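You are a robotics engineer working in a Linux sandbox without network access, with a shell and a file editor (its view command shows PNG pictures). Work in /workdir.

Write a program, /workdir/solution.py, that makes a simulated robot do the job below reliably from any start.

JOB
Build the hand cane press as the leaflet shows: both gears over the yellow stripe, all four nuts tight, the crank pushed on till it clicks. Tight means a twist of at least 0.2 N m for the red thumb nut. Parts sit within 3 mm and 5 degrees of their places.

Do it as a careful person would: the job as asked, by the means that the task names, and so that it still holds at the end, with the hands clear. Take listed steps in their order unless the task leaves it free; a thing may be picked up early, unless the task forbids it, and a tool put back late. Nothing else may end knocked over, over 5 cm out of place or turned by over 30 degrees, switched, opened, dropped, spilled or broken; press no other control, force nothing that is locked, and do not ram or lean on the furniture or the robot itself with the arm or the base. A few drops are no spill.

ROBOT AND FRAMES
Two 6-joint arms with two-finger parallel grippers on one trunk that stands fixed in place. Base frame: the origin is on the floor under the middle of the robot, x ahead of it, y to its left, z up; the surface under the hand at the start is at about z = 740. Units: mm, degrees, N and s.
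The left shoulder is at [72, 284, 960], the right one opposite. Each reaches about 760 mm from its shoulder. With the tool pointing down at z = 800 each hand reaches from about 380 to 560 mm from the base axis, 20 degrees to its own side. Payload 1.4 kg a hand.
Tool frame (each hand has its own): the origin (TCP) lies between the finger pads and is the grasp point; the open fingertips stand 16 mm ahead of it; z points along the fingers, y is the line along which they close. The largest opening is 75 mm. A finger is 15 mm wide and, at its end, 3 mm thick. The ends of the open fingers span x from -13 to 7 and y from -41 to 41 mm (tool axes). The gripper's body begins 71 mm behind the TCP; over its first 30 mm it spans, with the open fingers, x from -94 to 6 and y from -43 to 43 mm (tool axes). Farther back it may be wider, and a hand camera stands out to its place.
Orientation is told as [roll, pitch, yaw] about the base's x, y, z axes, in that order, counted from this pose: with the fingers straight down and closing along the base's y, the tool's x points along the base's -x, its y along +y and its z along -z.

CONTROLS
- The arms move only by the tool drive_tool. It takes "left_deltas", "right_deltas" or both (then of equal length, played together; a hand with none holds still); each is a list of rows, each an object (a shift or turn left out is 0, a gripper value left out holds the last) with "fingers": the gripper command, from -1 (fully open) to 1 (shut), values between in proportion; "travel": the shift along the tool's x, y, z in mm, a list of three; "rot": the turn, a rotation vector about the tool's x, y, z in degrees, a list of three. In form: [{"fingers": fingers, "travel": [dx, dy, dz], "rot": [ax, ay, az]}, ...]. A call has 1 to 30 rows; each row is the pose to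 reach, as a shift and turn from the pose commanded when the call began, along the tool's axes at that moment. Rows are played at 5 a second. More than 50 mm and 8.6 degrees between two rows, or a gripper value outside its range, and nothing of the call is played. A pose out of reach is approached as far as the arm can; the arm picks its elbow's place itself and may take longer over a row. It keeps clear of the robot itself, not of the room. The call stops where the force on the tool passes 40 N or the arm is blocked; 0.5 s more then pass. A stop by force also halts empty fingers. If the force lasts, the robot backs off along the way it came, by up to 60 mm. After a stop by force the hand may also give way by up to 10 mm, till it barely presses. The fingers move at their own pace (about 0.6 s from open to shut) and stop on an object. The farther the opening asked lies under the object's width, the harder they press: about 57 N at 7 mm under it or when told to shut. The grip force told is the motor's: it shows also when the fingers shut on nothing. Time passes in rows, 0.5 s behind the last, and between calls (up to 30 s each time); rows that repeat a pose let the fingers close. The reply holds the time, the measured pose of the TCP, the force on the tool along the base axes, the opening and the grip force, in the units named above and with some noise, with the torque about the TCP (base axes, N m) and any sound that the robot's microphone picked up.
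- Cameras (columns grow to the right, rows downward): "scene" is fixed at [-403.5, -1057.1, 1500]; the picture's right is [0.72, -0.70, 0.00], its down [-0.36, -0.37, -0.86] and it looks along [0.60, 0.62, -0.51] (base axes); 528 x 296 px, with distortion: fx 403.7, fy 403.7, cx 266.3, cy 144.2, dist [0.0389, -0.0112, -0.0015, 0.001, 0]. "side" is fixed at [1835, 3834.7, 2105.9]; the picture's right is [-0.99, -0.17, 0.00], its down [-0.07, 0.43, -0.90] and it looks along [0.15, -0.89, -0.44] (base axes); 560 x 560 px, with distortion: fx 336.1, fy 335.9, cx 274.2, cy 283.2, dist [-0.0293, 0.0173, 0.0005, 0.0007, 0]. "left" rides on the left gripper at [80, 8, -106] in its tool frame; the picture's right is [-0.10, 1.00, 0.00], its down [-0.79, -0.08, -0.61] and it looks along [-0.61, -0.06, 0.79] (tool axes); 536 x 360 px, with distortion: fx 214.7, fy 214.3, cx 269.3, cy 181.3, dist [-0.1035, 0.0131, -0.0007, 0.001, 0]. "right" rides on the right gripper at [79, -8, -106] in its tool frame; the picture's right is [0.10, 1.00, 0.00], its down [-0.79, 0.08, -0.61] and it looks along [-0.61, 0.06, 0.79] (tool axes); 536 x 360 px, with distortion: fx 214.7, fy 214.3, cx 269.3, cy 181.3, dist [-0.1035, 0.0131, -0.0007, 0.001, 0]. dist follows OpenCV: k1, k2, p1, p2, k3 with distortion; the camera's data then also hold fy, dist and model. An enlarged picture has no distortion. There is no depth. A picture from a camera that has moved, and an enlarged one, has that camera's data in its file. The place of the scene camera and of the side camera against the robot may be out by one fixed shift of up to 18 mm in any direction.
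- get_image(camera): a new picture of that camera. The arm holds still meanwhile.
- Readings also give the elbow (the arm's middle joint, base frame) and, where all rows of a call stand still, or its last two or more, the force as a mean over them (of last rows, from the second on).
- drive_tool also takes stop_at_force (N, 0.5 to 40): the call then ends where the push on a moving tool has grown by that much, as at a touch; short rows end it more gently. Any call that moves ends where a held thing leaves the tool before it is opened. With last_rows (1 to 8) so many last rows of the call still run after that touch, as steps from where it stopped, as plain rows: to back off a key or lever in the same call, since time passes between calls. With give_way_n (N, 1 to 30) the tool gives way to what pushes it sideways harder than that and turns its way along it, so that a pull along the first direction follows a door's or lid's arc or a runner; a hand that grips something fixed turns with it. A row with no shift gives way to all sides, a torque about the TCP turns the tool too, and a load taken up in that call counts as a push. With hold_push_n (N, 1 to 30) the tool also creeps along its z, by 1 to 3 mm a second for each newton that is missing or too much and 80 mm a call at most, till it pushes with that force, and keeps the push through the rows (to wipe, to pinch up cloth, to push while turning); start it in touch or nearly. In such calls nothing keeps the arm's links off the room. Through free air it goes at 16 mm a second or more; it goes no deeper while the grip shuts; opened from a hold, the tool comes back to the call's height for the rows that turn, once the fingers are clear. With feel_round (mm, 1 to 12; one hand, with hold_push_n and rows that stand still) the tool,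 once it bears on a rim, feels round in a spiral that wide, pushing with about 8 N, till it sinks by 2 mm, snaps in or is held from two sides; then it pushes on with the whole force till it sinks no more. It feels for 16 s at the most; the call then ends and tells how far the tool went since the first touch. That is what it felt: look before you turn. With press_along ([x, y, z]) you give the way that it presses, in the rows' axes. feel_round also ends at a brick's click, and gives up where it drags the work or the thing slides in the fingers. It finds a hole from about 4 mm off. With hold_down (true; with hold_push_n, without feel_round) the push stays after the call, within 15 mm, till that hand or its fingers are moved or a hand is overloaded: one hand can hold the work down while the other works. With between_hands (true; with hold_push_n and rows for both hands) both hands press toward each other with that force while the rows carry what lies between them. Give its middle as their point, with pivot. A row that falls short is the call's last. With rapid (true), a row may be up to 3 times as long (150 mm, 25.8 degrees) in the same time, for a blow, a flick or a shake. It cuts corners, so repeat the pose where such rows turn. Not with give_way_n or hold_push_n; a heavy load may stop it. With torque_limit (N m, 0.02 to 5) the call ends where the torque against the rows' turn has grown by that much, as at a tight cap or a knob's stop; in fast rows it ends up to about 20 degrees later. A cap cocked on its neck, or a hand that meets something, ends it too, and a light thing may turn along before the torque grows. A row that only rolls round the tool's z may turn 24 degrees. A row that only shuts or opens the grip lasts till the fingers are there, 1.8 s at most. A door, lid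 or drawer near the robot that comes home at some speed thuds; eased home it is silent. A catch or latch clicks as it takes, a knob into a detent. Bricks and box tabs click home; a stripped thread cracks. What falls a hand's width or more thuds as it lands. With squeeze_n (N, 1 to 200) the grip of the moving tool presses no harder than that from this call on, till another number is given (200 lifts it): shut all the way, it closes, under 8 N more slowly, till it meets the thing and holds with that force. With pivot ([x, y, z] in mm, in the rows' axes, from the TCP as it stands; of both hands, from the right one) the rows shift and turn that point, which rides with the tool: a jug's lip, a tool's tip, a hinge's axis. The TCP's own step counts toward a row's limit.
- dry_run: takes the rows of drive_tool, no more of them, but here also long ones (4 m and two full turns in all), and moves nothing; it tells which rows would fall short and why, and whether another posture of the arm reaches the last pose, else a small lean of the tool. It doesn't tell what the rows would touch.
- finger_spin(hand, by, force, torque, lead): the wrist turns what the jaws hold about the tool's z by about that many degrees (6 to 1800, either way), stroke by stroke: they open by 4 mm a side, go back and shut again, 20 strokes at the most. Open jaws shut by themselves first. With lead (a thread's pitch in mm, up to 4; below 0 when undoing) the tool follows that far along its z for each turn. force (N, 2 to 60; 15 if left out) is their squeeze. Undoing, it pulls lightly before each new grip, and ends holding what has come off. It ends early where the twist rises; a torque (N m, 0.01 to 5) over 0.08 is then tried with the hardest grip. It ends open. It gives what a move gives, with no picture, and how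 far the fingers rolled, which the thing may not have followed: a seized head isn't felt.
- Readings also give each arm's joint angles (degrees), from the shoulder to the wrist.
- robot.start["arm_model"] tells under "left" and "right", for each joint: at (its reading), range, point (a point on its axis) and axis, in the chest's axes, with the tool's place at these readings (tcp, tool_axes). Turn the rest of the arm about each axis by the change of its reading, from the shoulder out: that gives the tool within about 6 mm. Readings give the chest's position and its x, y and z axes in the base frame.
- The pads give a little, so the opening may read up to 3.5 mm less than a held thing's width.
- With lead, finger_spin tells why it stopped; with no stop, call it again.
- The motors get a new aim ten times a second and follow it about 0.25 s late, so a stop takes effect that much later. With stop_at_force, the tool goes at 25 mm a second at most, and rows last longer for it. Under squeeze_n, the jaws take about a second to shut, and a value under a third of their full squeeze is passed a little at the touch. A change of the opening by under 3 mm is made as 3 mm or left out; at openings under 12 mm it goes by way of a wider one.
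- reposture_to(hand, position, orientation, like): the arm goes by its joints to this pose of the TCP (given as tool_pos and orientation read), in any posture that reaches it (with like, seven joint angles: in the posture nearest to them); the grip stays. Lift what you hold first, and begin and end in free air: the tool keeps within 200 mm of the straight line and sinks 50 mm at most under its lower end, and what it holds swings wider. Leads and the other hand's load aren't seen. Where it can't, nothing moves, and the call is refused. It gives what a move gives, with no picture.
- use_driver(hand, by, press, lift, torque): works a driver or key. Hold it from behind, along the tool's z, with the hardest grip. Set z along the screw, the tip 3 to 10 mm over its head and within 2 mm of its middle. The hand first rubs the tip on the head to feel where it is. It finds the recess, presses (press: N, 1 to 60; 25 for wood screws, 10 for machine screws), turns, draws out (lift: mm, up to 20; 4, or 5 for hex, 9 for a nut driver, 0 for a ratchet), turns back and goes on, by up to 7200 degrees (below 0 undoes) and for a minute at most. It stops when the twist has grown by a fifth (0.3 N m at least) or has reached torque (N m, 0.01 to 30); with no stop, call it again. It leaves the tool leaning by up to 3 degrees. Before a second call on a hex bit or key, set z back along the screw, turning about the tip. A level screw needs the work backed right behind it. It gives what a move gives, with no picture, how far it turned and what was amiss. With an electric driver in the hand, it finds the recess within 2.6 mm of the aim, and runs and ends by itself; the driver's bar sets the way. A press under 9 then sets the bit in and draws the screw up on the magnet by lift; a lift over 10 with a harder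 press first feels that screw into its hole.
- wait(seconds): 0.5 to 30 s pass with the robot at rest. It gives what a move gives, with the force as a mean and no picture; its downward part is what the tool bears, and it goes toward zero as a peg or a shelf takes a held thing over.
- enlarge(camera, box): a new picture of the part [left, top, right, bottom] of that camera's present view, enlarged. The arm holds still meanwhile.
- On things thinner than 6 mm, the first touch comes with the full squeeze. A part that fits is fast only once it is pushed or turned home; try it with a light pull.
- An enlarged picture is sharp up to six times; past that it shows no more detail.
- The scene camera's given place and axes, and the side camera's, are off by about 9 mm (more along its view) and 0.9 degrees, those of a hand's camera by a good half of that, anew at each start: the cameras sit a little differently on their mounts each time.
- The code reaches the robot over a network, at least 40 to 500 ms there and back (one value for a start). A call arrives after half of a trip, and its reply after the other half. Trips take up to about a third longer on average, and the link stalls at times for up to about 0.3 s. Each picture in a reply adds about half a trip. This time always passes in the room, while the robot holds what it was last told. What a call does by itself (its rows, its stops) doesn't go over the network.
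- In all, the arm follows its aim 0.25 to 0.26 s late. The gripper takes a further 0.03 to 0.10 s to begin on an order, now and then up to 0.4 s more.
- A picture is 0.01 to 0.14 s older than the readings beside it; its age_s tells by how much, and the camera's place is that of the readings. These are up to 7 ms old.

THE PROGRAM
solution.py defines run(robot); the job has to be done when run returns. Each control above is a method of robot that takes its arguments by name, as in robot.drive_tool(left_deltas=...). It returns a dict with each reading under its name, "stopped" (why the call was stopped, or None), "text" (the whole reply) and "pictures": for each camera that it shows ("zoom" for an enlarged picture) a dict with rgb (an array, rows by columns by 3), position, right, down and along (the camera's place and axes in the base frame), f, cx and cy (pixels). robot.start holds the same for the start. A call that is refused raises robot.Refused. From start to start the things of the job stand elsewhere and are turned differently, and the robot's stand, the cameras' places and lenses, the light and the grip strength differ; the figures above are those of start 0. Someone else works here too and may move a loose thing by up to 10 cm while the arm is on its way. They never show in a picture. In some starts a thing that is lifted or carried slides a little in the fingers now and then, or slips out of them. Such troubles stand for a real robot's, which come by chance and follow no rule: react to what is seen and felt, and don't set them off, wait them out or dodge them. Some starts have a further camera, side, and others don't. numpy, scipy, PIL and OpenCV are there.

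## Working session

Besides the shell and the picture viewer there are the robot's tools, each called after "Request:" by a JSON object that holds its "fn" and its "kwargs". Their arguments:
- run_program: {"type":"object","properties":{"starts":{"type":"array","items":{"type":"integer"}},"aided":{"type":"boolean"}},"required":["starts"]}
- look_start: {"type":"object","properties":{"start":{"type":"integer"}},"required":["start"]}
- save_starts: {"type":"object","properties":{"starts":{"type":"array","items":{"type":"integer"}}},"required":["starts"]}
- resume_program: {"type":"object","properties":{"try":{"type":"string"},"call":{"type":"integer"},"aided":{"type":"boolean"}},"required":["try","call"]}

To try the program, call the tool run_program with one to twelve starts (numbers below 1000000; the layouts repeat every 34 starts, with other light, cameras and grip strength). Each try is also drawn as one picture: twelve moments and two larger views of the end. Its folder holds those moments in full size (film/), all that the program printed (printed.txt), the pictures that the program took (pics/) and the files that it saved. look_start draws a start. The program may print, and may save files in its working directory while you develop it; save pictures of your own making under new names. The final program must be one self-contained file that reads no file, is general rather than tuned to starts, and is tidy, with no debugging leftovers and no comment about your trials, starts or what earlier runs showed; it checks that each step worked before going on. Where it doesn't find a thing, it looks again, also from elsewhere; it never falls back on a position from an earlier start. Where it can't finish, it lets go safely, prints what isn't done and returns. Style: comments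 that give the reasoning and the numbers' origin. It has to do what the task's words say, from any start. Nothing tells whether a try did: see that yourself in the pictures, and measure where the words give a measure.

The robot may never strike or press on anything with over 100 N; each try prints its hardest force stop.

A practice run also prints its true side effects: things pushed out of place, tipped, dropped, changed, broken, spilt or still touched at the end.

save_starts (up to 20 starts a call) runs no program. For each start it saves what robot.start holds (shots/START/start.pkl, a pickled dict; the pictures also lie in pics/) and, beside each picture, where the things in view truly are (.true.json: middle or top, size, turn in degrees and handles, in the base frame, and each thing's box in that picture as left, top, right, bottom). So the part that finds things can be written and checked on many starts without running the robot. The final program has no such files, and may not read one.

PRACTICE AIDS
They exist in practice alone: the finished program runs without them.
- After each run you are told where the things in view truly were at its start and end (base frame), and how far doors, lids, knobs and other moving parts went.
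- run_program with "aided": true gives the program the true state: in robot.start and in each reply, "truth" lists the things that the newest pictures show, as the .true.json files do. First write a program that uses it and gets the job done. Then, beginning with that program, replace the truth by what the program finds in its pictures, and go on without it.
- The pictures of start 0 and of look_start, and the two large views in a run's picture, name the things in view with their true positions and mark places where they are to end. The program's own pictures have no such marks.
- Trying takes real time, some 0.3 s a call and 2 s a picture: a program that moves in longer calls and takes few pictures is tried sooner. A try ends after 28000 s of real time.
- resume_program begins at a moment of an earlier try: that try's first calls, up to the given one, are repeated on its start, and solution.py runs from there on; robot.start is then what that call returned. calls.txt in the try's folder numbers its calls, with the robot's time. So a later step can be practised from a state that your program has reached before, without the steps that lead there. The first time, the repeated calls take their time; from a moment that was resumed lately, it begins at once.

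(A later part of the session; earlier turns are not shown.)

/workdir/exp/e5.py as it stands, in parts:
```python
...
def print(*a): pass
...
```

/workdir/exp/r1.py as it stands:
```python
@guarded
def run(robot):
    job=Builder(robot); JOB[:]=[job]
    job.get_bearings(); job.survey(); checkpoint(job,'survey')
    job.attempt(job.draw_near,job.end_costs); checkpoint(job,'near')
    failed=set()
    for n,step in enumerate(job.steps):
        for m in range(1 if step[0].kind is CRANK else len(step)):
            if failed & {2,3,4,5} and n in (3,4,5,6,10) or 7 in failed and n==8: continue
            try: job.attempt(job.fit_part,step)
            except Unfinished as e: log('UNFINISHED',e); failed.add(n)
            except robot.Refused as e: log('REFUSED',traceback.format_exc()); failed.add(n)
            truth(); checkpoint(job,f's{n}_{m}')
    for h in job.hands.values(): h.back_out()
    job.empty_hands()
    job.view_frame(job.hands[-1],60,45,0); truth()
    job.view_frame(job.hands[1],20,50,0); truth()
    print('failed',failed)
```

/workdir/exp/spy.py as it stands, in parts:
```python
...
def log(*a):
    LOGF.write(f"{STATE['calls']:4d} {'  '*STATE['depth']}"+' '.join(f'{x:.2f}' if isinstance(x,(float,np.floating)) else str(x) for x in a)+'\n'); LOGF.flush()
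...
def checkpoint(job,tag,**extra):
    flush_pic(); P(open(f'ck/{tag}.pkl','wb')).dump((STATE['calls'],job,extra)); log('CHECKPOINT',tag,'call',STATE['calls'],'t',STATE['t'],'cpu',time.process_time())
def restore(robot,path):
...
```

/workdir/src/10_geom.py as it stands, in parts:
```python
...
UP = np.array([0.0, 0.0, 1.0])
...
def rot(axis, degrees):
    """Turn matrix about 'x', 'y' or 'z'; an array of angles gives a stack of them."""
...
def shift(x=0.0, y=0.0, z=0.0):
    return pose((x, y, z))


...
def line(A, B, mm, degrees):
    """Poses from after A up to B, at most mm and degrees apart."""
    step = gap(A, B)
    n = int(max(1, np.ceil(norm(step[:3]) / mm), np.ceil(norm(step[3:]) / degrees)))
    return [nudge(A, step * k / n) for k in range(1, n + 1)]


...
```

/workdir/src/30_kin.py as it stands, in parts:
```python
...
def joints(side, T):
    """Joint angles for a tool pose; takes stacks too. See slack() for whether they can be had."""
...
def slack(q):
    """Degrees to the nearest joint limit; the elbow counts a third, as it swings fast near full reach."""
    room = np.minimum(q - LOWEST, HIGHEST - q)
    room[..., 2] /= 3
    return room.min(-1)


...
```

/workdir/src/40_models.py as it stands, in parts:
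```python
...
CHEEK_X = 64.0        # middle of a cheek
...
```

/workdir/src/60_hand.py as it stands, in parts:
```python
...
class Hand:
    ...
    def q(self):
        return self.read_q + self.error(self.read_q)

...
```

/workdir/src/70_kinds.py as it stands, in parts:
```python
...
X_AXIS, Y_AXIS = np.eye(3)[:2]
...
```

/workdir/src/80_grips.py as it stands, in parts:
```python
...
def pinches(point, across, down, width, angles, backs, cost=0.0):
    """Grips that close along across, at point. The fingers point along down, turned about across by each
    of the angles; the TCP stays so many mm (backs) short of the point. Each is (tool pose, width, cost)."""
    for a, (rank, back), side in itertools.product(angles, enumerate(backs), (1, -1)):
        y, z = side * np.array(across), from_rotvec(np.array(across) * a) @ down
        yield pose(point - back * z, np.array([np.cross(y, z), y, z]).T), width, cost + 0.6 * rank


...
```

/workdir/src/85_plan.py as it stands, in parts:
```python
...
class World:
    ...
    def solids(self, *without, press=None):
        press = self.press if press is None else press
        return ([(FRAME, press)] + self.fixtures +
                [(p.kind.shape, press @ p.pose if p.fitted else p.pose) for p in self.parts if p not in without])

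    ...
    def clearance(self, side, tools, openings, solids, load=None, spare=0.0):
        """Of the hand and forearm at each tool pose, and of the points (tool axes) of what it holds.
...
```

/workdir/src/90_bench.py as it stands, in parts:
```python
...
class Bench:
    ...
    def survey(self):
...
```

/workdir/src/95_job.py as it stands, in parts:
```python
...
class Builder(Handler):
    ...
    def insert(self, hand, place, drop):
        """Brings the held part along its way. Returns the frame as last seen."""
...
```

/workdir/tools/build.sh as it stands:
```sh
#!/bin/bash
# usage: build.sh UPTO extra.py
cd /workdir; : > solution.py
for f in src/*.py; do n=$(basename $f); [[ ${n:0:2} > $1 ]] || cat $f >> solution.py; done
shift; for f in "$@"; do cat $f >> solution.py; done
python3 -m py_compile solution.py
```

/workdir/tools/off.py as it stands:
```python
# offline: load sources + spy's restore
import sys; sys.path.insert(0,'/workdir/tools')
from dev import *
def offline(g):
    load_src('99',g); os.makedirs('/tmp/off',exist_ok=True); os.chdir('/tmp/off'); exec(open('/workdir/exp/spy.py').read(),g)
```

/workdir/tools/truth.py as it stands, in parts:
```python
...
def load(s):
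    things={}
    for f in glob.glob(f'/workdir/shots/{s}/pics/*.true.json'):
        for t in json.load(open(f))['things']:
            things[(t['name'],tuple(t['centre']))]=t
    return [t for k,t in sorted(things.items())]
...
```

```bash
cd /workdir; echo 'import resource; print("RSS",resource.getrusage(resource.RUSAGE_SELF).ru_maxrss/1e3)' >> tools/fake.py; timeout 550 python3 tools/fake.py 2>&1 | tail -1 | grep -o "RSS.*"; free -m; sed -i "s/'t',STATE\['t'\],'cpu',time.process_time())/'t',STATE['t'],'cpu',time.process_time(),'rss',__import__('resource').getrusage(0).ru_maxrss\/\/1000,time.strftime('%H:%M:%S'))/" exp/spy.py; tools/build.sh 99 exp/spy.py exp/r1.py
```

```text
RSS 175.236
               total        used        free      shared  buff/cache   available
Mem:            3984         369        3531          13         310        3615
Swap:              0           0           0
```

Request:
{"fn": "run_program", "kwargs": {"starts": [1,2,3,4,5,9,10,12,17,21], "aided": true}}

```text
start 1: the program ran to its end; ended at 2529 s after 1636 calls; force stops 0; side effects: cp nut0 on the floor; picture: runs/024_start1/film.png
truly, at the start (base frame, mm): short-shafted roller middle [599.0, 307.0, 780.0], turned -110.0 degrees; hand press frame middle [613.0, 40.0, 831.0], turned -90.0 degrees; long-shafted roller middle [690.0, 313.0, 780.0], turned -113.0 degrees; juice pan middle [420.0, 380.0, 761.0], turned 0.0 degrees; pulp strainer middle [536.0, 214.0, 758.0], turned -78.0 degrees; feed plate middle [447.0, 267.0, 760.0], turned -78.0 degrees; brass bearing block middle [467.0, -116.0, 762.0], turned 163.0 degrees; white spacer block middle [530.0, -131.0, 775.0], turned -8.0 degrees; black top block middle [431.0, -130.0,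 761.0], turned -90.0 degrees; clamp bridge middle [664.0, -130.0, 755.0], turned -90.0 degrees; brass bearing block middle [525.0, -271.0, 762.0], turned 9.0 degrees; white spacer block middle [570.0, -401.0, 753.0], turned 157.0 degrees; black top block middle [415.0, -189.0, 761.0], turned 50.0 degrees; clamp bridge middle [613.0, -211.0, 755.0], turned -4.0 degrees; red thumb nut middle [407.0, -278.0, 756.0], turned -156.0 degrees; red thumb nut middle [489.0, -267.0, 756.0], turned -90.0 degrees
truly, at the end (base frame, mm): short-shafted roller middle [444.0, 48.0, 812.0], turned -179.0 degrees; hand press frame middle [444.0, 41.0, 831.0], turned -89.0 degrees; long-shafted roller middle [444.0, 38.0, 866.0], turned -179.0 degrees; juice pan middle [443.0, 40.0, 768.0], turned -88.0 degrees; pulp strainer middle [441.0, 42.0, 769.0], turned -88.0 degrees; feed plate middle [384.0, 39.0, 840.0], turned -89.0 degrees; brass bearing block middle [443.0, 105.0, 799.0], turned 91.0 degrees; white spacer block middle [446.0, -23.0, 840.0], turned -89.0 degrees; black top block middle [446.0, -24.0, 880.0], turned -89.0 degrees; clamp bridge middle [445.0, -24.0, 901.0], turned -89.0 degrees; brass bearing block middle [446.0, -23.0, 799.0], turned -89.0 degrees; white spacer block middle [443.0, 105.0, 840.0], turned -89.0 degrees; black top block middle [443.0, 105.0, 880.0], turned 91.0 degrees; clamp bridge middle [444.0, 105.0, 901.0], turned -89.0 degrees; red thumb nut middle [221.0, -999.0, 8.0], turned -108.0 degrees; red thumb nut middle [413.0, 104.0, 916.0], turned -143.0 degrees
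failed set()

start 2: the program ran to its end; ended at 2138 s after 1444 calls; force stops 0; side effects: none; picture: runs/024_start2/film.png
truly, at the start (base frame, mm): short-shafted roller middle [599.0, 357.0, 780.0], turned -115.0 degrees; hand press frame middle [613.0, 90.0, 831.0], turned -90.0 degrees; long-shafted roller middle [690.0, 363.0, 780.0], turned -117.0 degrees; juice pan middle [428.0, 442.0, 761.0], turned 150.0 degrees; pulp strainer middle [536.0, 264.0, 758.0], turned -78.0 degrees; feed plate middle [447.0, 317.0, 760.0], turned -78.0 degrees; brass bearing block middle [509.0, -67.0, 762.0], turned -2.0 degrees; white spacer block middle [581.0, -80.0, 775.0], turned -90.0 degrees; black top block middle [412.0, -72.0, 761.0], turned 46.0 degrees; clamp bridge middle [664.0, -80.0, 755.0], turned -90.0 degrees; brass bearing block middle [506.0, -155.0, 762.0], turned -90.0 degrees; white spacer block middle [555.0, -246.0, 775.0], turned 122.0 degrees; black top block middle [431.0, -155.0, 761.0], turned -90.0 degrees; clamp bridge middle [664.0, -155.0, 755.0], turned -90.0 degrees; red thumb nut middle [431.0, -217.0, 756.0], turned -90.0 degrees; red thumb nut middle [438.0, -298.0, 751.0], turned 145.0 degrees
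truly, at the end (base frame, mm): short-shafted roller middle [599.0, 357.0, 780.0], turned -123.0 degrees; hand press frame middle [613.0, 90.0, 831.0], turned -90.0 degrees; long-shafted roller middle [690.0, 363.0, 780.0], turned -125.0 degrees; juice pan middle [428.0, 442.0, 761.0], turned 150.0 degrees; pulp strainer middle [609.0, 92.0, 765.0], turned -93.0 degrees; feed plate middle [550.0, 561.0, 752.0], turned 59.0 degrees; brass bearing block middle [441.0, 44.0, 754.0], turned 1.0 degrees; white spacer block middle [581.0, -80.0, 775.0], turned -90.0 degrees; black top block middle [412.0, -72.0, 761.0], turned 46.0 degrees; clamp bridge middle [614.0, 26.0, 901.0], turned -88.0 degrees; brass bearing block middle [506.0, -155.0, 762.0], turned -90.0 degrees; white spacer block middle [555.0, -246.0, 775.0], turned 122.0 degrees; black top block middle [431.0, -155.0, 761.0], turned -90.0 degrees; clamp bridge middle [612.0, 154.0, 901.0], turned -90.0 degrees; red thumb nut middle [643.0, 154.0, 916.0], turned -51.0 degrees; red thumb nut middle [583.0, 26.0, 916.0], turned -109.0 degrees
failed {0, 8, 2, 9}

start 3: the program ran to its end; ended at 3035 s after 1607 calls; force stops 0; side effects: none; picture: runs/024_start3/film.png
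truly, at the start (base frame, mm): short-shafted roller middle [599.0, 407.0, 780.0], turned -124.0 degrees; hand press frame middle [598.0, 139.0, 831.0], turned -89.0 degrees; long-shafted roller middle [690.0, 414.0, 780.0], turned -127.0 degrees; juice pan middle [508.0, 445.0, 761.0], turned -78.0 degrees; pulp strainer middle [536.0, 314.0, 758.0], turned -78.0 degrees; feed plate middle [397.0, 396.0, 757.0], turned -70.0 degrees; brass bearing block middle [475.0, -5.0, 762.0], turned -157.0 degrees; white spacer block middle [663.0, -237.0, 775.0], turned -83.0 degrees; black top block middle [426.0, -45.0, 761.0], turned 168.0 degrees; clamp bridge middle [664.0, -30.0, 755.0], turned -90.0 degrees; brass bearing block middle [528.0, -122.0, 762.0], turned -144.0 degrees; white spacer block middle [518.0, -177.0, 775.0], turned 87.0 degrees; black top block middle [439.0, -199.0, 761.0], turned 84.0 degrees; clamp bridge middle [632.0, -116.0, 755.0], turned 103.0 degrees; red thumb nut middle [524.0, -19.0, 756.0], turned 58.0 degrees; red thumb nut middle [465.0, -248.0, 752.0], turned 2.0 degrees
truly, at the end (base frame, mm): short-shafted roller middle [599.0, 407.0, 780.0], turned -128.0 degrees; hand press frame middle [598.0, 139.0, 831.0], turned -89.0 degrees; long-shafted roller middle [690.0, 414.0, 780.0], turned -130.0 degrees; juice pan middle [508.0, 445.0, 761.0], turned -78.0 degrees; pulp strainer middle [590.0, 140.0, 765.0], turned -89.0 degrees; feed plate middle [538.0, 139.0, 840.0], turned -89.0 degrees; brass bearing block middle [475.0, -5.0, 762.0], turned -157.0 degrees; white spacer block middle [663.0, -237.0, 775.0], turned -83.0 degrees; black top block middle [426.0, -45.0, 761.0], turned 168.0 degrees; clamp bridge middle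 [600.0, 75.0, 901.0], turned -88.0 degrees; brass bearing block middle [528.0, -122.0, 762.0], turned -144.0 degrees; white spacer block middle [518.0, -177.0, 775.0], turned 87.0 degrees; black top block middle [439.0, -199.0, 761.0], turned 84.0 degrees; clamp bridge middle [598.0, 203.0, 901.0], turned 93.0 degrees; red thumb nut middle [627.0, 203.0, 916.0], turned 49.0 degrees; red thumb nut middle [629.0, 75.0, 923.0], turned 52.0 degrees
failed {0, 8, 2}

start 4: the program ran to its end; ended at 2006 s after 1188 calls; force stops 0; side effects: none; picture: runs/024_start4/film.png
truly, at the start (base frame, mm): short-shafted roller middle [599.0, 307.0, 780.0], turned -118.0 degrees; hand press frame middle [613.0, 40.0, 831.0], turned -90.0 degrees; long-shafted roller middle [690.0, 313.0, 780.0], turned -121.0 degrees; juice pan middle [508.0, 345.0, 761.0], turned -78.0 degrees; pulp strainer middle [536.0, 214.0, 758.0], turned -78.0 degrees; feed plate middle [447.0, 267.0, 760.0], turned -78.0 degrees; brass bearing block middle [468.0, -75.0, 758.0], turned -108.0 degrees; white spacer block middle [476.0, -138.0, 775.0], turned -124.0 degrees; black top block middle [431.0, -130.0, 761.0], turned -90.0 degrees; clamp bridge middle [664.0, -130.0, 755.0], turned -90.0 degrees; brass bearing block middle [506.0, -205.0, 762.0], turned -90.0 degrees; white spacer block middle [548.0, -235.0, 775.0], turned 66.0 degrees; black top block middle [478.0, -258.0, 761.0], turned -170.0 degrees; clamp bridge middle [623.0, -202.0, 755.0], turned -154.0 degrees; red thumb nut middle [409.0, -257.0, 756.0], turned -35.0 degrees; red thumb nut middle [397.0, -312.0, 756.0], turned -112.0 degrees
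truly, at the end (base frame, mm): short-shafted roller middle [598.0, 309.0, 780.0], turned -144.0 degrees; hand press frame middle [439.0, 42.0, 831.0], turned -89.0 degrees; long-shafted roller middle [689.0, 314.0, 780.0], turned -146.0 degrees; juice pan middle [438.0, 42.0, 768.0], turned -88.0 degrees; pulp strainer middle [436.0, 42.0, 769.0], turned -88.0 degrees; feed plate middle [380.0, 42.0, 840.0], turned -88.0 degrees; brass bearing block middle [628.0, 17.0, 753.0], turned -150.0 degrees; white spacer block middle [476.0, -138.0, 775.0], turned -124.0 degrees; black top block middle [431.0, -130.0, 761.0], turned -90.0 degrees; clamp bridge middle [436.0, 106.0, 901.0], turned -87.0 degrees; brass bearing block middle [441.0, -22.0, 799.0], turned -89.0 degrees; white spacer block middle [548.0, -235.0, 775.0], turned 66.0 degrees; black top block middle [478.0, -258.0, 761.0], turned -170.0 degrees; clamp bridge middle [440.0, -21.0, 901.0], turned -88.0 degrees; red thumb nut middle [411.0, -23.0, 916.0], turned 55.0 degrees; red thumb nut middle [471.0, -21.0, 916.0], turned -138.0 degrees
failed {2}

start 5: the program ran to its end; ended at 1688 s after 976 calls; force stops 0; side effects: none; picture: runs/024_start5/film.png
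truly, at the start (base frame, mm): short-shafted roller middle [599.0, 307.0, 780.0], turned -122.0 degrees; hand press frame middle [606.0, 38.0, 831.0], turned -91.0 degrees; long-shafted roller middle [690.0, 313.0, 780.0], turned -125.0 degrees; juice pan middle [508.0, 345.0, 761.0], turned -78.0 degrees; pulp strainer middle [536.0, 214.0, 758.0], turned -78.0 degrees; feed plate middle [393.0, 283.0, 757.0], turned 88.0 degrees; brass bearing block middle [399.0, -268.0, 762.0], turned -94.0 degrees; white spacer block middle [549.0, -102.0, 775.0], turned -118.0 degrees; black top block middle [470.0, -78.0, 758.0], turned 150.0 degrees; clamp bridge middle [664.0, -130.0, 755.0], turned -90.0 degrees; brass bearing block middle [534.0, -231.0, 762.0], turned 68.0 degrees; white spacer block middle [510.0, -156.0, 775.0], turned 64.0 degrees; black top block middle [473.0, -241.0, 761.0], turned 21.0 degrees; clamp bridge middle [643.0, -247.0, 755.0], turned 85.0 degrees; red thumb nut middle [405.0, -161.0, 756.0], turned 85.0 degrees; red thumb nut middle [706.0, -355.0, 752.0], turned 12.0 degrees
truly, at the end (base frame, mm): short-shafted roller middle [440.0, 51.0, 812.0], turned -178.0 degrees; hand press frame middle [440.0, 43.0, 831.0], turned -89.0 degrees; long-shafted roller middle [689.0, 314.0, 780.0], turned -140.0 degrees; juice pan middle [508.0, 348.0, 761.0], turned -79.0 degrees; pulp strainer middle [432.0, 46.0, 765.0], turned -89.0 degrees; feed plate middle [381.0, 41.0, 840.0], turned -88.0 degrees; brass bearing block middle [438.0, 107.0, 799.0], turned -88.0 degrees; white spacer block middle [439.0, 107.0, 840.0], turned 92.0 degrees; black top block middle [586.0, -380.0, 753.0], turned 53.0 degrees; clamp bridge middle [438.0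, 106.0, 901.0], turned -89.0 degrees; brass bearing block middle [442.0, -22.0, 799.0], turned 92.0 degrees; white spacer block middle [441.0, -21.0, 840.0], turned 92.0 degrees; black top block middle [473.0, -241.0, 761.0], turned 21.0 degrees; clamp bridge middle [441.0, -22.0, 901.0], turned 91.0 degrees; red thumb nut middle [469.0, 107.0, 916.0], turned 130.0 degrees; red thumb nut middle [706.0, -355.0, 752.0], turned 12.0 degrees
failed {0, 8, 5}

start 9: the program ran to its end; ended at 1645 s after 1064 calls; force stops 0; side effects: none; picture: runs/024_start9/film.png
truly, at the start (base frame, mm): short-shafted roller middle [599.0, 307.0, 780.0], turned -121.0 degrees; hand press frame middle [613.0, 40.0, 831.0], turned -90.0 degrees; long-shafted roller middle [690.0, 313.0, 780.0], turned -124.0 degrees; juice pan middle [508.0, 345.0, 761.0], turned -78.0 degrees; pulp strainer middle [536.0, 214.0, 758.0], turned -78.0 degrees; feed plate middle [392.0, 324.0, 758.0], turned -103.0 degrees; brass bearing block middle [476.0, -146.0, 762.0], turned -105.0 degrees; white spacer block middle [473.0, -88.0, 771.0], turned -178.0 degrees; black top block middle [431.0, -130.0, 761.0], turned -90.0 degrees; clamp bridge middle [664.0, -130.0, 755.0], turned -90.0 degrees; brass bearing block middle [506.0, -205.0, 762.0], turned -90.0 degrees; white spacer block middle [485.0, -391.0, 753.0], turned 58.0 degrees; black top block middle [463.0, -256.0, 761.0], turned 153.0 degrees; clamp bridge middle [664.0, -205.0, 755.0], turned -90.0 degrees; red thumb nut middle [416.0, -194.0, 756.0], turned 94.0 degrees; red thumb nut middle [446.0, -81.0, 751.0], turned 67.0 degrees
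truly, at the end (base frame, mm): short-shafted roller middle [444.0, 48.0, 812.0], turned -178.0 degrees; hand press frame middle [445.0, 42.0, 831.0], turned -88.0 degrees; long-shafted roller middle [689.0, 314.0, 780.0], turned -139.0 degrees; juice pan middle [508.0, 347.0, 761.0], turned -79.0 degrees; pulp strainer middle [430.0, 41.0, 765.0], turned -86.0 degrees; feed plate middle [385.0, 41.0, 840.0], turned 92.0 degrees; brass bearing block middle [443.0, 105.0, 799.0], turned -88.0 degrees; white spacer block middle [443.0, 105.0, 840.0], turned 91.0 degrees; black top block middle [431.0, -130.0, 761.0], turned -90.0 degrees; clamp bridge middle [442.0, 106.0, 901.0], turned -89.0 degrees; brass bearing block middle [446.0, -23.0, 799.0], turned -88.0 degrees; white spacer block middle [447.0, -23.0, 840.0], turned 92.0 degrees; black top block middle [463.0, -256.0, 761.0], turned 153.0 degrees; clamp bridge middle [447.0, -22.0, 901.0], turned -88.0 degrees; red thumb nut middle [473.0, 107.0, 916.0], turned 162.0 degrees; red thumb nut middle [413.0, 105.0, 916.0], turned 24.0 degrees
failed {0, 5}

start 10: the program ran to its end; ended at 3043 s after 1936 calls; force stops 0; side effects: none; picture: runs/024_start10/film.png
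truly, at the start (base frame, mm): short-shafted roller middle [540.0, 390.0, 780.0], turned -117.0 degrees; hand press frame middle [540.0, 84.0, 831.0], turned -87.0 degrees; long-shafted roller middle [631.0, 396.0, 780.0], turned -120.0 degrees; juice pan middle [450.0, 430.0, 761.0], turned -79.0 degrees; pulp strainer middle [476.0, 298.0, 758.0], turned -79.0 degrees; feed plate middle [357.0, 368.0, 760.0], turned 111.0 degrees; brass bearing block middle [419.0, -103.0, 762.0], turned -6.0 degrees; white spacer block middle [392.0, -293.0, 771.0], turned 168.0 degrees; black top block middle [381.0, -80.0, 761.0], turned -90.0 degrees; clamp bridge middle [547.0, -79.0, 755.0], turned 56.0 degrees; brass bearing block middle [501.0, -307.0, 758.0], turned -76.0 degrees; white spacer block middle [531.0, -155.0, 775.0], turned -90.0 degrees; black top block middle [365.0, -173.0, 761.0], turned 104.0 degrees; clamp bridge middle [614.0, -155.0, 755.0], turned -90.0 degrees; red thumb nut middle [381.0, -217.0, 756.0], turned -91.0 degrees; red thumb nut middle [359.0, -277.0, 756.0], turned 51.0 degrees
truly, at the end (base frame, mm): short-shafted roller middle [540.0, 390.0, 780.0], turned -122.0 degrees; hand press frame middle [540.0, 84.0, 831.0], turned -88.0 degrees; long-shafted roller middle [631.0, 396.0, 780.0], turned -124.0 degrees; juice pan middle [450.0, 430.0, 761.0], turned -79.0 degrees; pulp strainer middle [533.0, 86.0, 765.0], turned -87.0 degrees; feed plate middle [481.0, 82.0, 840.0], turned -87.0 degrees; brass bearing block middle [379.0, 15.0, 754.0], turned -180.0 degrees; white spacer block middle [393.0, -295.0, 771.0], turned 168.0 degrees; black top block middle [381.0, -80.0, 761.0], turned -90.0 degrees; clamp bridge middle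 [537.0, 146.0, 901.0], turned 93.0 degrees; brass bearing block middle [542.0, 19.0, 799.0], turned -87.0 degrees; white spacer block middle [531.0, -155.0, 775.0], turned -90.0 degrees; black top block middle [365.0, -173.0, 761.0], turned 104.0 degrees; clamp bridge middle [544.0, 20.0, 901.0], turned -85.0 degrees; red thumb nut middle [446.0, 311.0, 760.0], turned 33.0 degrees; red thumb nut middle [573.0, 21.0, 916.0], turned 101.0 degrees
failed {0, 2}

start 12: the program ran to its end; ended at 2231 s after 1331 calls; force stops 1, the hardest at 40 N; side effects: none; picture: runs/024_start12/film.png
truly, at the start (base frame, mm): short-shafted roller middle [549.0, 257.0, 780.0], turned -118.0 degrees; hand press frame middle [563.0, -10.0, 831.0], turned -90.0 degrees; long-shafted roller middle [640.0, 263.0, 780.0], turned -121.0 degrees; juice pan middle [458.0, 295.0, 761.0], turned -78.0 degrees; pulp strainer middle [486.0, 164.0, 758.0], turned -78.0 degrees; feed plate middle [397.0, 217.0, 760.0], turned -78.0 degrees; brass bearing block middle [486.0, -127.0, 758.0], turned 84.0 degrees; white spacer block middle [531.0, -180.0, 775.0], turned -90.0 degrees; black top block middle [384.0, -197.0, 761.0], turned -17.0 degrees; clamp bridge middle [614.0, -180.0, 755.0], turned -90.0 degrees; brass bearing block middle [432.0, -275.0, 762.0], turned 101.0 degrees; white spacer block middle [509.0, -237.0, 775.0], turned 175.0 degrees; black top block middle [381.0, -255.0, 761.0], turned -90.0 degrees; clamp bridge middle [614.0, -255.0, 755.0], turned -90.0 degrees; red thumb nut middle [374.0, -299.0, 756.0], turned 7.0 degrees; red thumb nut middle [439.0, -317.0, 756.0], turned -90.0 degrees
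truly, at the end (base frame, mm): short-shafted roller middle [549.0, 258.0, 780.0], turned -162.0 degrees; hand press frame middle [440.0, -9.0, 831.0], turned -90.0 degrees; long-shafted roller middle [639.0, 264.0, 780.0], turned -142.0 degrees; juice pan middle [439.0, -7.0, 768.0], turned 90.0 degrees; pulp strainer middle [438.0, -8.0, 769.0], turned -90.0 degrees; feed plate middle [381.0, -8.0, 840.0], turned -90.0 degrees; brass bearing block middle [609.0, -71.0, 753.0], turned -141.0 degrees; white spacer block middle [531.0, -182.0, 775.0], turned -89.0 degrees; black top block middle [384.0, -197.0, 761.0], turned -17.0 degrees; clamp bridge middle [439.0, -74.0, 901.0], turned -90.0 degrees; brass bearing block middle [440.0, -74.0, 799.0], turned 90.0 degrees; white spacer block middle [509.0, -237.0, 775.0], turned 175.0 degrees; black top block middle [381.0, -255.0, 761.0], turned -90.0 degrees; clamp bridge middle [440.0, 55.0, 901.0], turned -89.0 degrees; red thumb nut middle [452.0, 24.0, 779.0], turned 178.0 degrees; red thumb nut middle [410.0, -73.0, 916.0], turned -141.0 degrees
failed {2}

start 17: the program ran to its end; ended at 2102 s after 1404 calls; force stops 0; side effects: none; picture: runs/024_start17/film.png
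truly, at the start (base frame, mm): short-shafted roller middle [599.0, 257.0, 780.0], turned -124.0 degrees; hand press frame middle [613.0, -13.0, 831.0], turned -89.0 degrees; long-shafted roller middle [690.0, 263.0, 780.0], turned -126.0 degrees; juice pan middle [454.0, 378.0, 758.0], turned 70.0 degrees; pulp strainer middle [536.0, 164.0, 758.0], turned -78.0 degrees; feed plate middle [400.0, 222.0, 757.0], turned -69.0 degrees; brass bearing block middle [478.0, -133.0, 760.0], turned -174.0 degrees; white spacer block middle [581.0, -180.0, 775.0], turned -90.0 degrees; black top block middle [431.0, -180.0, 761.0], turned -90.0 degrees; clamp bridge middle [664.0, -180.0, 755.0], turned -90.0 degrees; brass bearing block middle [517.0, -311.0, 762.0], turned -153.0 degrees; white spacer block middle [494.0, -206.0, 775.0], turned -60.0 degrees; black top block middle [410.0, -277.0, 761.0], turned -2.0 degrees; clamp bridge middle [664.0, -255.0, 755.0], turned -90.0 degrees; red thumb nut middle [407.0, -340.0, 756.0], turned -82.0 degrees; red thumb nut middle [489.0, -317.0, 756.0], turned -90.0 degrees
truly, at the end (base frame, mm): short-shafted roller middle [439.0, -8.0, 812.0], turned 0.0 degrees; hand press frame middle [439.0, -16.0, 831.0], turned -90.0 degrees; long-shafted roller middle [438.0, -20.0, 866.0], turned -180.0 degrees; juice pan middle [437.0, -14.0, 768.0], turned -89.0 degrees; pulp strainer middle [435.0, -16.0, 769.0], turned -89.0 degrees; feed plate middle [400.0, 222.0, 757.0], turned -69.0 degrees; brass bearing block middle [439.0, 49.0, 799.0], turned -90.0 degrees; white spacer block middle [438.0, 48.0, 840.0], turned -90.0 degrees; black top block middle [438.0, 48.0, 880.0], turned -90.0 degrees; clamp bridge middle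 [437.0, 47.0, 901.0], turned -89.0 degrees; brass bearing block middle [439.0, -80.0, 799.0], turned -90.0 degrees; white spacer block middle [438.0, -80.0, 840.0], turned -90.0 degrees; black top block middle [439.0, -79.0, 880.0], turned -90.0 degrees; clamp bridge middle [438.0, -80.0, 901.0], turned -90.0 degrees; red thumb nut middle [409.0, -80.0, 916.0], turned -67.0 degrees; red thumb nut middle [408.0, 48.0, 923.0], turned -162.0 degrees
failed {8, 9, 10}

start 21: the program ran to its end; ended at 1619 s after 1063 calls; force stops 1, the hardest at 62 N; side effects: none; picture: runs/024_start21/film.png
truly, at the start (base frame, mm): short-shafted roller middle [480.0, 466.0, 780.0], turned -120.0 degrees; hand press frame middle [513.0, 190.0, 831.0], turned -90.0 degrees; long-shafted roller middle [570.0, 477.0, 780.0], turned -123.0 degrees; juice pan middle [300.0, 431.0, 761.0], turned -63.0 degrees; pulp strainer middle [420.0, 371.0, 758.0], turned -76.0 degrees; feed plate middle [425.0, 591.0, 757.0], turned -177.0 degrees; brass bearing block middle [311.0, -105.0, 762.0], turned -44.0 degrees; white spacer block middle [584.0, -236.0, 753.0], turned 130.0 degrees; black top block middle [331.0, 20.0, 761.0], turned -90.0 degrees; clamp bridge middle [492.0, 25.0, 755.0], turned 64.0 degrees; brass bearing block middle [406.0, -55.0, 762.0], turned -90.0 degrees; white spacer block middle [481.0, -55.0, 775.0], turned -90.0 degrees; black top block middle [325.0, -166.0, 761.0], turned 88.0 degrees; clamp bridge middle [564.0, -55.0, 755.0], turned -90.0 degrees; red thumb nut middle [360.0, 68.0, 751.0], turned 0.0 degrees; red thumb nut middle [329.0, -35.0, 756.0], turned 115.0 degrees
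truly, at the end (base frame, mm): short-shafted roller middle [514.0, 197.0, 813.0], turned 0.0 degrees; hand press frame middle [513.0, 190.0, 831.0], turned -90.0 degrees; long-shafted roller middle [513.0, 184.0, 866.0], turned 180.0 degrees; juice pan middle [512.0, 191.0, 768.0], turned 90.0 degrees; pulp strainer middle [510.0, 191.0, 769.0], turned -90.0 degrees; feed plate middle [454.0, 191.0, 840.0], turned 90.0 degrees; brass bearing block middle [513.0, 125.0, 799.0], turned 90.0 degrees; white spacer block middle [512.0, 125.0, 840.0], turned 90.0 degrees; black top block middle [339.0, 21.0, 761.0], turned -91.0 degrees; clamp bridge middle [593.0, -36.0, 755.0], turned 54.0 degrees; brass bearing block middle [514.0, 253.0, 799.0], turned -90.0 degrees; white spacer block middle [513.0, 254.0, 840.0], turned -90.0 degrees; black top block middle [330.0, -165.0, 761.0], turned 87.0 degrees; clamp bridge middle [595.0, -87.0, 755.0], turned -109.0 degrees; red thumb nut middle [288.0, 100.0, 748.0], turned 43.0 degrees; red thumb nut middle [336.0, -34.0, 756.0], turned 114.0 degrees
failed {10, 6, 7}
```

```bash
cd /workdir; cat > tools/sum.py <<'EOF'
import sys,re,glob
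for d in sorted(glob.glob(f'/workdir/runs/{sys.argv[1]}_*'),key=lambda d:int(d.split('start')[1])):
    out=[];ev=[]
    for l in open(d+'/log.txt'):
        w=l.split()
        if len(w)<2: continue
        if w[1]=='CHECKPOINT':
            s=''; last=None;n=0
            for e in ev+[None]:
                if e==last: n+=1
                else:
                    if last: s+=last+(str(n) if n>1 else '')+' '
                    last,n=e,1
            out.append(f"{w[2]}@{w[0]}"+(f"[{s.strip()}]" if s else '')); ev=[]; tail=' '.join(w[7:])
        elif w[1]=='MISHAP': ev.append('M:'+('slip' if 'slipped' in l else 'slid' if 'slid' in l else 'nogo' if 'not go' in l else 'frame' if 'frame' in l else w[-1]))
        elif w[1]=='UNFINISHED': ev.append('UNF:'+w[2])
        elif w[1]=='take' and w[2]=='->' and w[3]=='None': ev.append('miss')
        elif w[1]=='inspect' and w[2]=='->' and w[3]=='False': ev.append('gone')
        elif w[1]=='put_down' and w[2]!='->': ev.append('put')
        elif w[1]=='drag' and w[2]!='->': ev.append('drag')
        elif w[1]=='advance' and w[2]=='->' and w[3]=='False': ev.append('snag')
        elif w[1]=='REFUSED' or w[0].startswith('Traceback'): ev.append('CRASH')
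        elif 'heard' in l: ev.append(l.split('heard:')[1].split()[0].strip(','))
    print(d.split('_')[-1],' '.join(out),ev,tail)
EOF
python3 tools/sum.py 024 | sed 's/gone miss/gone/g; s/ s\([0-9]*_[0-9]\)@[0-9]* / \1 /g; s/ s\([0-9]*_[0-9]\)@[0-9]* / \1 /g' | cut -c1-900
```

```text
start1 survey@74 near@111[drag] s0_0@187[snag2] s1_0@260[snag4] s2_0@299[gone gone] s2_1@393[miss put snag2] 3_0 4_0 s4_1@521[put snag] s5_0@690[snag8 M:nogo put gone gone gone gone gone gone gone] 6_0 6_1 s7_0@774[snag] s7_1@816[snag] 8_0 8_1 s8_2@1240[snag] s8_3@1545[thud2] 9_0 s10_0@1631[snag] [] cpu 81.23 rss 492 23:19:50
start2 survey@74 near@104[drag3] s0_0@104[UNF:neither] 1_0 s2_0@290[snag8 M:nogo put gone gone gone gone gone gone gone gone gone gone UNF:no] s2_1@330[gone gone gone gone gone gone gone gone gone gone UNF:no] s7_0@373[put] s7_1@426[put] 8_0 8_1 s8_2@1269[gone put] s8_3@1320[gone gone gone gone gone gone gone gone gone gone UNF:no] s9_0@1438[put4 miss put3 miss2 UNF:no] [] cpu 77.08 rss 506 22:56:36
start3 survey@52 near@98[put drag3] s0_0@98[UNF:neither] 1_0 s2_0@207[gone gone gone gone gone gone gone gone gone gone UNF:no] s2_1@277[gone gone gone gone gone gone gone gone gone gone UNF:no] s7_0@319[put] s7_1@361[put] 8_0 s8_1@1188[snag8 M:nogo put snag6 thud] 8_2 s8_3@1512[UNF:neither] s9_0@1601[M:frame put drag3] [] cpu 76.22 rss 348 23:10:05
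start4 survey@52 near@118[M:slip put drag] s0_0@174[snag] s1_0@221[snag] s2_0@354[snag8 M:nogo put] s2_1@504[put10 UNF:no] 7_0 s7_1@571[snag] 8_0 8_1 8_2 s8_3@1156[put] 9_0 [] cpu 55.27 rss 432 23:00:56
start5 survey@52 near@103[put drag] s0_0@124[UNF:no] 1_0 2_0 2_1 3_0 4_0 s4_1@359[put] s5_0@414[gone UNF:no] 7_0 7_1 8_0 8_1 8_2 s8_3@944[gone2 put miss2 UNF:no] 9_0 [] cpu 132.17 rss 388 22:52:02
start9 survey@52 near@104[put drag] s0_0@125[miss3 UNF:no] 1_0 2_0 2_1 3_0 4_0 s4_1@368[put] s5_0@433[gone gone UNF:no] 7_0 7_1 8_0 8_1 s8_2@898[gone] 8_3 9_0 [] cpu 107.86 rss 381 22:54:07
start10 survey@74 near@104[drag3] s0_0@104[UNF:neither] 1_0 2_0 s2_1@671[put M:slip snag8 M:nogo put snag8 M:nogo put gone gone gone gone gone gone snag8 M:nogo put snag8 M:nogo put snag8 M:nogo UNF:the] s7_0@719[put gone gone] 7_1 8_0 8_1 s8_2@1399[thud] 8_3 s9_0@1930[snag8 M:nogo put M:slid put M:slip snag8 M:nogo put] [] cpu 71.05 rss 497 23:25:18
start12 survey@52 near@99[put drag] s0_0@323[snag8 M:nogo put miss snag] 1_0 2_0 s2_1@552[put10 UNF:no] 7_0 7_1 8_0 8_1 8_2 s8_3@1293[thud] s9_0@1325[miss] [] cpu 54.58 rss 339 23:02:52
start17 survey@52 near@116[M:slip put drag] 0_0 1_0 s2_0@239[snag] s2_1@455[snag8 M:nogo put snag8 M:nogo put] s3_0@616[gone snag8 M:nogo put miss gone] 4_0 4_1 5_0 6_0 6_1 7_0 7_1 8_0 8_1 s8_2@1328[snag4] s8_3@1376[M:frame UNF:the] s9_0@1387[UNF:the] s10_0@1398[UNF:the] [] cpu 76.12 rss 339 23:00:39
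start21 survey@52 near@98[put drag3] 0_0 s1_0@202[thud M:slip thud M:slip] 2_0 2_1 s3_0@303[gone] 4_0 s4_1@400[miss put] s5_0@441[miss] s6_0@508[miss2 gone gone gone gone gone gone gone gone UNF:no] s6_1@568[gone gone gone gone gone gone gone gone gone gone UNF:no] s7_0@737[miss10 UNF:no] s7_1@901[miss10 UNF:no] s9_0@946[miss] s10_0@1056[gone gone gone gone gone gone gone gone gone gone UNF:no] [] cpu 71.00 rss 388 22:44:39
```

```bash
cd /workdir; cat > tools/lg.sh <<'EOF'
#!/bin/bash
# lg.sh RUN from to [grep -v pattern] [width]
awk -v a=$2 -v b=$3 '$1>=a && $1<=b' /workdir/runs/$1/log.txt | grep -vE "${4:-@@@}" | sed 's/  */ /g; s/\[ /[/g; s/ \]/]/g' | cut -c1-${5:-150}
EOF
chmod +x tools/lg.sh; tools/lg.sh 024_start2 75 84 "fit|view_frame" | head -8; echo; tools/lg.sh 024_start10 75 84 "fit|view_frame" | head -5; echo;  tools/lg.sh 024_start21 66 76 "fit|view_frame" | tail -7;  tools/lg.sh 024_start1 75 100 "fit|view_frame" 200 | sed -n '2,9p;18,24p'
```

```text
 75 right arch [-20. -8. 92. 78. 0. 0.] miss [-2.5 0.5 2.5 -0.5 -0.1 -0.4] dq [0.21, -0.54, -0.12, 0.42, 0.59, 0.46]
 76 left arch [-22.9 32.4 59.7 65. -1.1 -2.7] miss [-1.5 -1.7 -0.3 0. -0. 0.3] dq [-0.31, -0.23, 0.44, -0.2, -0.27, -0.53]
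 78 left arch [-16. 35.1 55.1 68.6 9.1 22.3] miss [-2.2 0.6 -0. 0. 0.4 -0.2] dq [0.04, -0.07, 0.03, 0.51, 0.15, 0.17]
 80 left arch [20. -8. 92. 78. 0. 0.] miss [2.3 1.2 3.4 0.3 0.1 0.4] dq [-0.18, 0.79, -1.49, 0.7, -0.5, -0.44]
 81 right arch [33.4 41.9 46.2 64.2 -3.1 -5.9] miss [-0.6 0.7 1. 0.2 -0.1 0.2] dq [0.04, -0.25, 0.26, -0.19, -0.21, -0.03]
 83 right arch [25.1 20.1 96.4 23.3 -16.7 -18.7] miss [1.7 -0.6 -2.1 -0.2 0.1 0.2] dq [-0.17, 0.51, -0.32, 0.05, -0.15, -0.37]
 84 drag T[430.7 87.4 740.] 18
 84 drag -> None

 75 right arch [-20. -8. 92. 78. 0. 0.] miss [-4.3 0.2 3.8 0.1 -0.1 0.2] dq [-0.45, -0.62, -0.4, 0.94, -0.37, -0.55]
 76 left arch [-26.7 25.3 65.6 71.1 -2.1 -6.4] miss [1.6 -0.4 -1.4 -0.1 -0. 0.1] dq [0.07, 0.27, -0.07, -0.26, 0.03, -0.06]
 78 left arch [-11.3 26.3 67.1 71. 17.1 46.4] miss [-0.9 -0.3 -3.3 0. 0.7 -0.1] dq [-0.0, 0.46, -0.0, 0.28, 0.17, 0.11]
 80 left arch [20. -8. 92. 78. 0. 0.] miss [-2.3 -0.6 -0.4 0. -0. 0.1] dq [0.03, -0.53, 0.54, -0.03, -0.05, -0.07]
 81 right arch [41.8 38.4 49.1 69.9 4.6 10.8] miss [-0.4 2.7 -1. 0.2 -0.3 -0.2] dq [0.32, -0.08, 0.43, -0.66, 0.24, 0.43]

 69 move -> True
 69 drag T[430.4 200.5 740.] 12
 69 drag -> None
 70 left arch [-10.4 4.7 91.3 66.3 2.9 9.1] miss [0.2 -1.2 2.5 -0.1 -0.1 0.] dq [-0.15, 0.02, -0.56, 0.37, 0.04, -0.2]
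 72 left arch [7.5 15.5 80.9 74.3 21.2 65.8] miss [0.6 -0.5 -1.2 0.2 0. -0.2] dq [-0.17, 0.11, 0.11, -0.19, -0.15, 0.07]
 74 left arch [20. -8. 92. 78. 0. 0.] miss [-1.7 -2.3 -0.6 0.1 0.1 0.4] dq [-0.46, -0.5, 0.56, -0.02, -0.34, -0.76]
 75 right arch [54.8 30.4 56. 66.3 6.9 13.2] miss [0.5 0.8 1.9 0.3 -0.1 -0.] dq [-0.03, 0.1, -0.53, 0.15, -0.08, 0.06]
 77 left glide [557.9 98.7 801.8] miss [-1.2 0.5 -1.9 -0.2 -0. -0.1] F [-5.3 2. 1.7] open 42.10
 78 right arch [34.1 34.4 104.9 -7. 17.2 15.1] miss [-3.1 1.3 -3. -0.1 0.3 0.6] dq [0.2, 0.05, 0.5, -0.29, -0.39, -0.24]
 80 right glide [557.6 -30.8 801.2] miss [-0.7 -1.3 1.8 0.1 -0. 0.3] F [-5.8 -2.7 1.5] open 42.10
 81 left grip 0 -> 19.10 58.0 moved [0.7 0.4 0.2 -1.4 0.1 3.2]
 82 right grip 0 -> 19.50 57.9 moved [0.2 1.5 0.1 1.5 0. -3.1]
 82 pull (left,right) T[438.1 34.6 740.]
 83 both [556.3 99.2 801.] lag[10.9 -0.5 1. -1.1 -2.3 4.4] F[14.4 -9.3 0.1] [556.6 -29.7 804.6] lag[11.5 0.8 1.4 1.5 -2.3 -3.4] F[12.6 12.6 -4.8]
 84 both [548.3 98.1 801.] lag[21.4 -1.6 1. -1.2 -4.6 4.5] F[16.4 -11.9 -4.2] [546.4 -27.8 805.2] lag[20.2 2.6 2. 1.9 -4.4 -3.6] F[16.9 13.7 -9.2]
 93 both [425. 97.4 800.1] lag[20.1 -4.9 0.1 -1.3 -3.1 3.] F[14.9 -11.9 -8.5] [425.7 -25.4 804.7] lag[20.5 2.3 1.6 1.3 -3.3 -2.7] F[12.4 11.1 -9.6]
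 94 both [413.2 97.6 800.] lag[20.1 -4.8 0. -1.3 -3. 2.8] F[14.9 -10.6 -7.9] [413.8 -24.9 804.9] lag[21. 2.8 1.7 1.3 -3.5 -2.6] F[12.8 10.5 -2.9]
 95 both [399.8 98.7 800.2] lag[18.6 -3.7 0.2 -1.3 -2.9 2.6] F[13.3 -10.8 -7.6] [399.6 -24.3 805.] lag[19.2 3.5 1.8 1.3 -3.1 -2.6] F[13.3 10.4 -3.3]
 96 both [392.5 98.5 800.1] lag[18.3 -3.2 0.1 -1.3 -2.8 3.] F[13.4 -9.3 -6.7] [391.8 -24. 804.9] lag[18.4 4.4 1.7 1.4 -3.1 -2.5] F[12.1 9.8 -3.8]
 97 both [385.2 98.7 800.3] lag[18.5 -2.5 0.3 -1.4 -2.8 3.1] F[13.8 -10.2 -7.9] [384.6 -24. 804.8] lag[18.4 4.9 1.7 1.4 -3.1 -2.4] F[11. 9.7 -4.7]
 98 both [376.9 98.6 800.5] lag[18. -2.1 0.5 -1.2 -2.8 3.2] F[13.5 -10.3 -8.6] [376.4 -24.2 805.3] lag[17.8 5.3 2.2 1.4 -2.9 -2.1] F[11.8 10.9 -3.6]
 99 both [377.9 99.2 800.6] lag[1. 0.6 0.1 -0. -0.3 0.7] F[4.1 -4.1 0.5] [377.7 -25. 804.9] lag[1.3 -0.8 -0.4 -0.1 -0.2 -0.4] F[0.3 2. -0.4]
```

```bash
cd /workdir; cat > /tmp/t.py <<'EOF'
import sys; sys.path.insert(0,'/workdir/tools')
from off import *
offline(globals())
np.set_printoptions(precision=0)
for s in (1,2,3,10,21):
    job=restore(None,f'/workdir/runs/024_start{s}/ck/survey.pkl'); W=job.world; start=W.press; goal=start@shift(y=-min(180,start[0,3]-430))
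    stands=np.array([start,*line(start,goal,30,5)])
    for splay in (0,12):
      for side in (-1,):
        across = rot('z', -side * splay) @ X_AXIS
        options = np.array([T for T, _, _ in pinches((-side * CHEEK_X, -60, 62), across, -UP, 15, range(20, 71, 5), [0])])
        tools = stands[:, None] @ options; q=joints(side,tools); sl=slack(q).min(0); cl=W.clearance(side,tools[0],42,W.solids())
        k=np.argsort(-np.minimum(sl,cl+4))[:3]
        print(s,splay,side,[(20+5*(i//2),int(sl[i]),int(cl[i])) for i in k.tolist()],q[0,k[0]],q[-1,k[0]])
EOF
python3 /tmp/t.py
```

```text
1 0 -1 [(50, 11, 8), (55, 10, 8), (45, 12, 5)] [34. 49. 88. -1. 26. 24.] [ 51.  27. 126. -10.  37.  39.]
1 12 -1 [(50, 9, 8), (45, 10, 5), (55, 8, 8)] [32. 47. 93. -8. 16. 14.] [ 49.  25. 132. -21.  28.  26.]
2 0 -1 [(50, 15, 8), (55, 14, 8), (65, 12, 8)] [40. 54. 77.  6. 29. 28.] [ 57.  33. 114.  -1.  40.  45.]
2 12 -1 [(50, 12, 8), (55, 11, 8), (60, 10, 8)] [38. 52. 83. -2. 19. 17.] [ 55.  31. 121. -13.  32.  31.]
3 0 -1 [(50, 14, 8), (55, 16, 8), (65, 16, 8)] [44. 60. 66. 14. 32. 32.] [ 60.  40. 102.   7.  42.  48.]
3 12 -1 [(50, 16, 8), (55, 15, 8), (60, 13, 8)] [42. 56. 74.  4. 23. 20.] [ 58.  36. 111.  -6.  34.  34.]
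10 0 -1 [(50, 13, 8), (55, 12, 8), (60, 11, 8)] [43. 44. 97. -3. 30. 29.] [ 55.  31. 119.  -6.  38.  41.]
10 12 -1 [(50, 11, 8), (55, 10, 8), (45, 13, 5)] [ 41.  42. 102. -11.  20.  18.] [ 53.  29. 125. -17.  29.  27.]
21 0 -1 [(50, 15, 8), (55, 17, 8), (65, 20, 8)] [57. 58. 68. 20. 39. 43.] [64. 51. 82. 19. 43. 51.]
21 12 -1 [(50, 18, 8), (55, 20, 8), (65, 18, 8)] [55. 53. 79.  6. 31. 30.] [62. 46. 92.  4. 35. 36.]
```

```bash
cd /workdir; sed -i 's/for side in (-1,)/for side in (1,)/; s/for s in (1,2,3,10,21)/for s in (1,2,3,21)/' /tmp/t.py; python3 /tmp/t.py
```

```text
1 0 1 [(45, 7, 5), (50, 6, 8), (55, 5, 8)] [-26.  44.  95.  -1. -18. -19.] [-41.  19. 137. -13. -27. -31.]
1 12 1 [(45, 6, 5), (50, 5, 8), (55, 3, 8)] [-24.  43.  98.  -5.  -8.  -8.] [-38.  18. 141. -20. -18. -18.]
2 0 1 [(45, 4, 5), (50, 3, 8), (55, 1, 8)] [-20.  39. 104.  -7. -14. -14.] [-33.  13. 147. -20. -23. -25.]
2 12 1 [(45, 3, 5), (50, 2, 8), (55, 0, 8)] [-18.  38. 106.  -9.  -4.  -4.] [-30.  12. 149. -25. -12. -13.]
3 0 1 [(45, 2, 5), (50, 1, 8), (40, 4, -4)] [-15.  35. 111. -11. -10. -11.] [-25.  10. 152. -24. -17. -18.]
3 12 1 [(45, 1, 5), (50, 0, 8), (40, 3, -3)] [-12.  35. 112. -12.  -0.  -0.] [-21.   9. 154. -28.  -6.  -6.]
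21 0 1 [(45, 0, 5), (40, 2, -4), (50, 0, 8)] [ -7.  18. 142. -24.  -6.  -6.] [-10.   6. 158. -28.  -8.  -8.]
21 12 1 [(45, 0, 5), (40, 2, -3), (50, 0, 8)] [ -4.  18. 142. -24.   5.   5.] [ -6.   6. 158. -29.   3.   3.]
```

```bash
cd /workdir; python3 -c "
import pickle; d=pickle.load(open('shots/2/start.pkl','rb'))['arm_model']['left']; print([j['range'] for j in d['joints']] if 'joints' in d else str(d)[:300])"; cat runs/024_*/log.txt | grep '!!' | sed 's/^ *[0-9]* *//; s/|.*heard/heard/; s/|.*//' | cut -c1-200 | sed 's/[0-9.-]\+/N/g' | sort | uniq -c | sort -rn | head -12 | cut -c1-190; for s in 1 2 3 4 5 9 10 12 17 21; do grep -A1 "out of reach" runs/024_start$s/log.txt | grep -v "out of reach" | awk '{print $2,$3}' | sort | uniq -c | sort -rn | head -3 | tr '\n' ';'; done
```

```text
{'at': [15.28, 12.07, 0.0, 88.95, 78.87, 89.43, 15.19], 'range': [[-148.0, 173.0], [-88.0, 118.0], [0.0, 0.0], [2.0, 175.0], [-88.0, 88.0], [2.0, 178.0], [-118.0, 118.0]], 'point': [[60.0, 300.0, -40.9], [79.3, 294.7, 0.0], [79.3, 294.7, 0.0], [132.6, 280.2, 258.2], [375.6, 213.8, 270.2], [413.8, 20
     75 !! drive_tool None right hand out of reach, approached as far as the arm can: row N (row N: joint N, N at its end (N is at the shoulder); short by N mm and N degrees)
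     41 !! drive_tool stopped in row N (left hand): the torque grew by the amount asked; the commanded pose is now the measured one stopped in row N (left hand): the torque grew by the amoun
     41 !! drive_tool None left hand out of reach, approached as far as the arm can: row N (row N: the arm can't take that pose from this posture; short by N mm and N degrees)
     24 !! drive_tool None right hand out of reach, approached as far as the arm can: row N (row N: joint N at its end (N is at the shoulder); short by N mm and N degrees)
     14 !! drive_tool stopped in row N (right hand): the torque grew by the amount asked; the commanded pose is now the measured one stopped in row N (right hand): the torque grew by the amo
     14 !! drive_tool stopped in row N (left hand): the held thing left the tool; the commanded pose is now the measured one stopped in row N (left hand): the held thing left the tool; the c
     13 !! drive_tool stopped in row N (left hand): the torque grew by the amount asked; the commanded pose is now the measured one stopped in row N (left hand): the torque grew by the amoun
     11 !! drive_tool stopped in row N (right hand): the torque grew by the amount asked; the commanded pose is now the measured one stopped in row N (right hand): the torque grew by the amo
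      8 !! drive_tool stopped in row N (left hand): the held thing left the tool; the commanded pose is now the measured one stopped in row N (left hand): the held thing left the tool; the c
      4 !! drive_tool None heard: thud
      3 !! drive_tool None right hand out of reach, approached as far as the arm can: row N (row N: the arm would meet the other arm; short by N mm and N degrees)
      3 !! drive_tool None left hand out of reach, approached as far as the arm can: row N (row N: the arm would meet the robot's body; short by N mm and N degrees)
      1 sight left;      1 left arch;      1  ;    139  ;    102 right arch;     39 left arch;
```

```bash
cd /workdir; tools/lg.sh 024_start3 139 160 "fit \[|arch" 140 | head -24
```

```text
 139 inspect left brass block@[478.9 -11.8 761.9]
 140 likeness nut 0.83 1.00
 140 likeness black block 0.63 0.99
 141 likeness brass block 0.39 1.00
 141 recognise brass block 0.35
 141 overview right [478.9 -11.8 761.9] 0
 144 overview -> .
 144 note_parts (.)
 144 found brass block [476.7 -11.6 761.2] up [-0. 0. 1.]
 144 note_parts -> (brass block@[476.7 -11.6 761.8])
 144 inspect -> False
 144 take -> None
 144 take brass block@[476.7 -11.6 761.8] 1 .
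 146 inspect left brass block@[476.7 -11.6 761.8]
 147 likeness nut 0.81 1.00
 147 likeness black block 0.66 0.99
 148 likeness brass block 0.39 1.00
 148 recognise brass block 0.35
 148 overview right [476.7 -11.6 761.8] 0
 151 overview -> .
 151 note_parts (.)
 151 found brass block [476.8 -11.6 761.2] up [-0. 0. 1.]
 151 note_parts -> (brass block@[476.8 -11.6 761.8])
 151 inspect -> False
```

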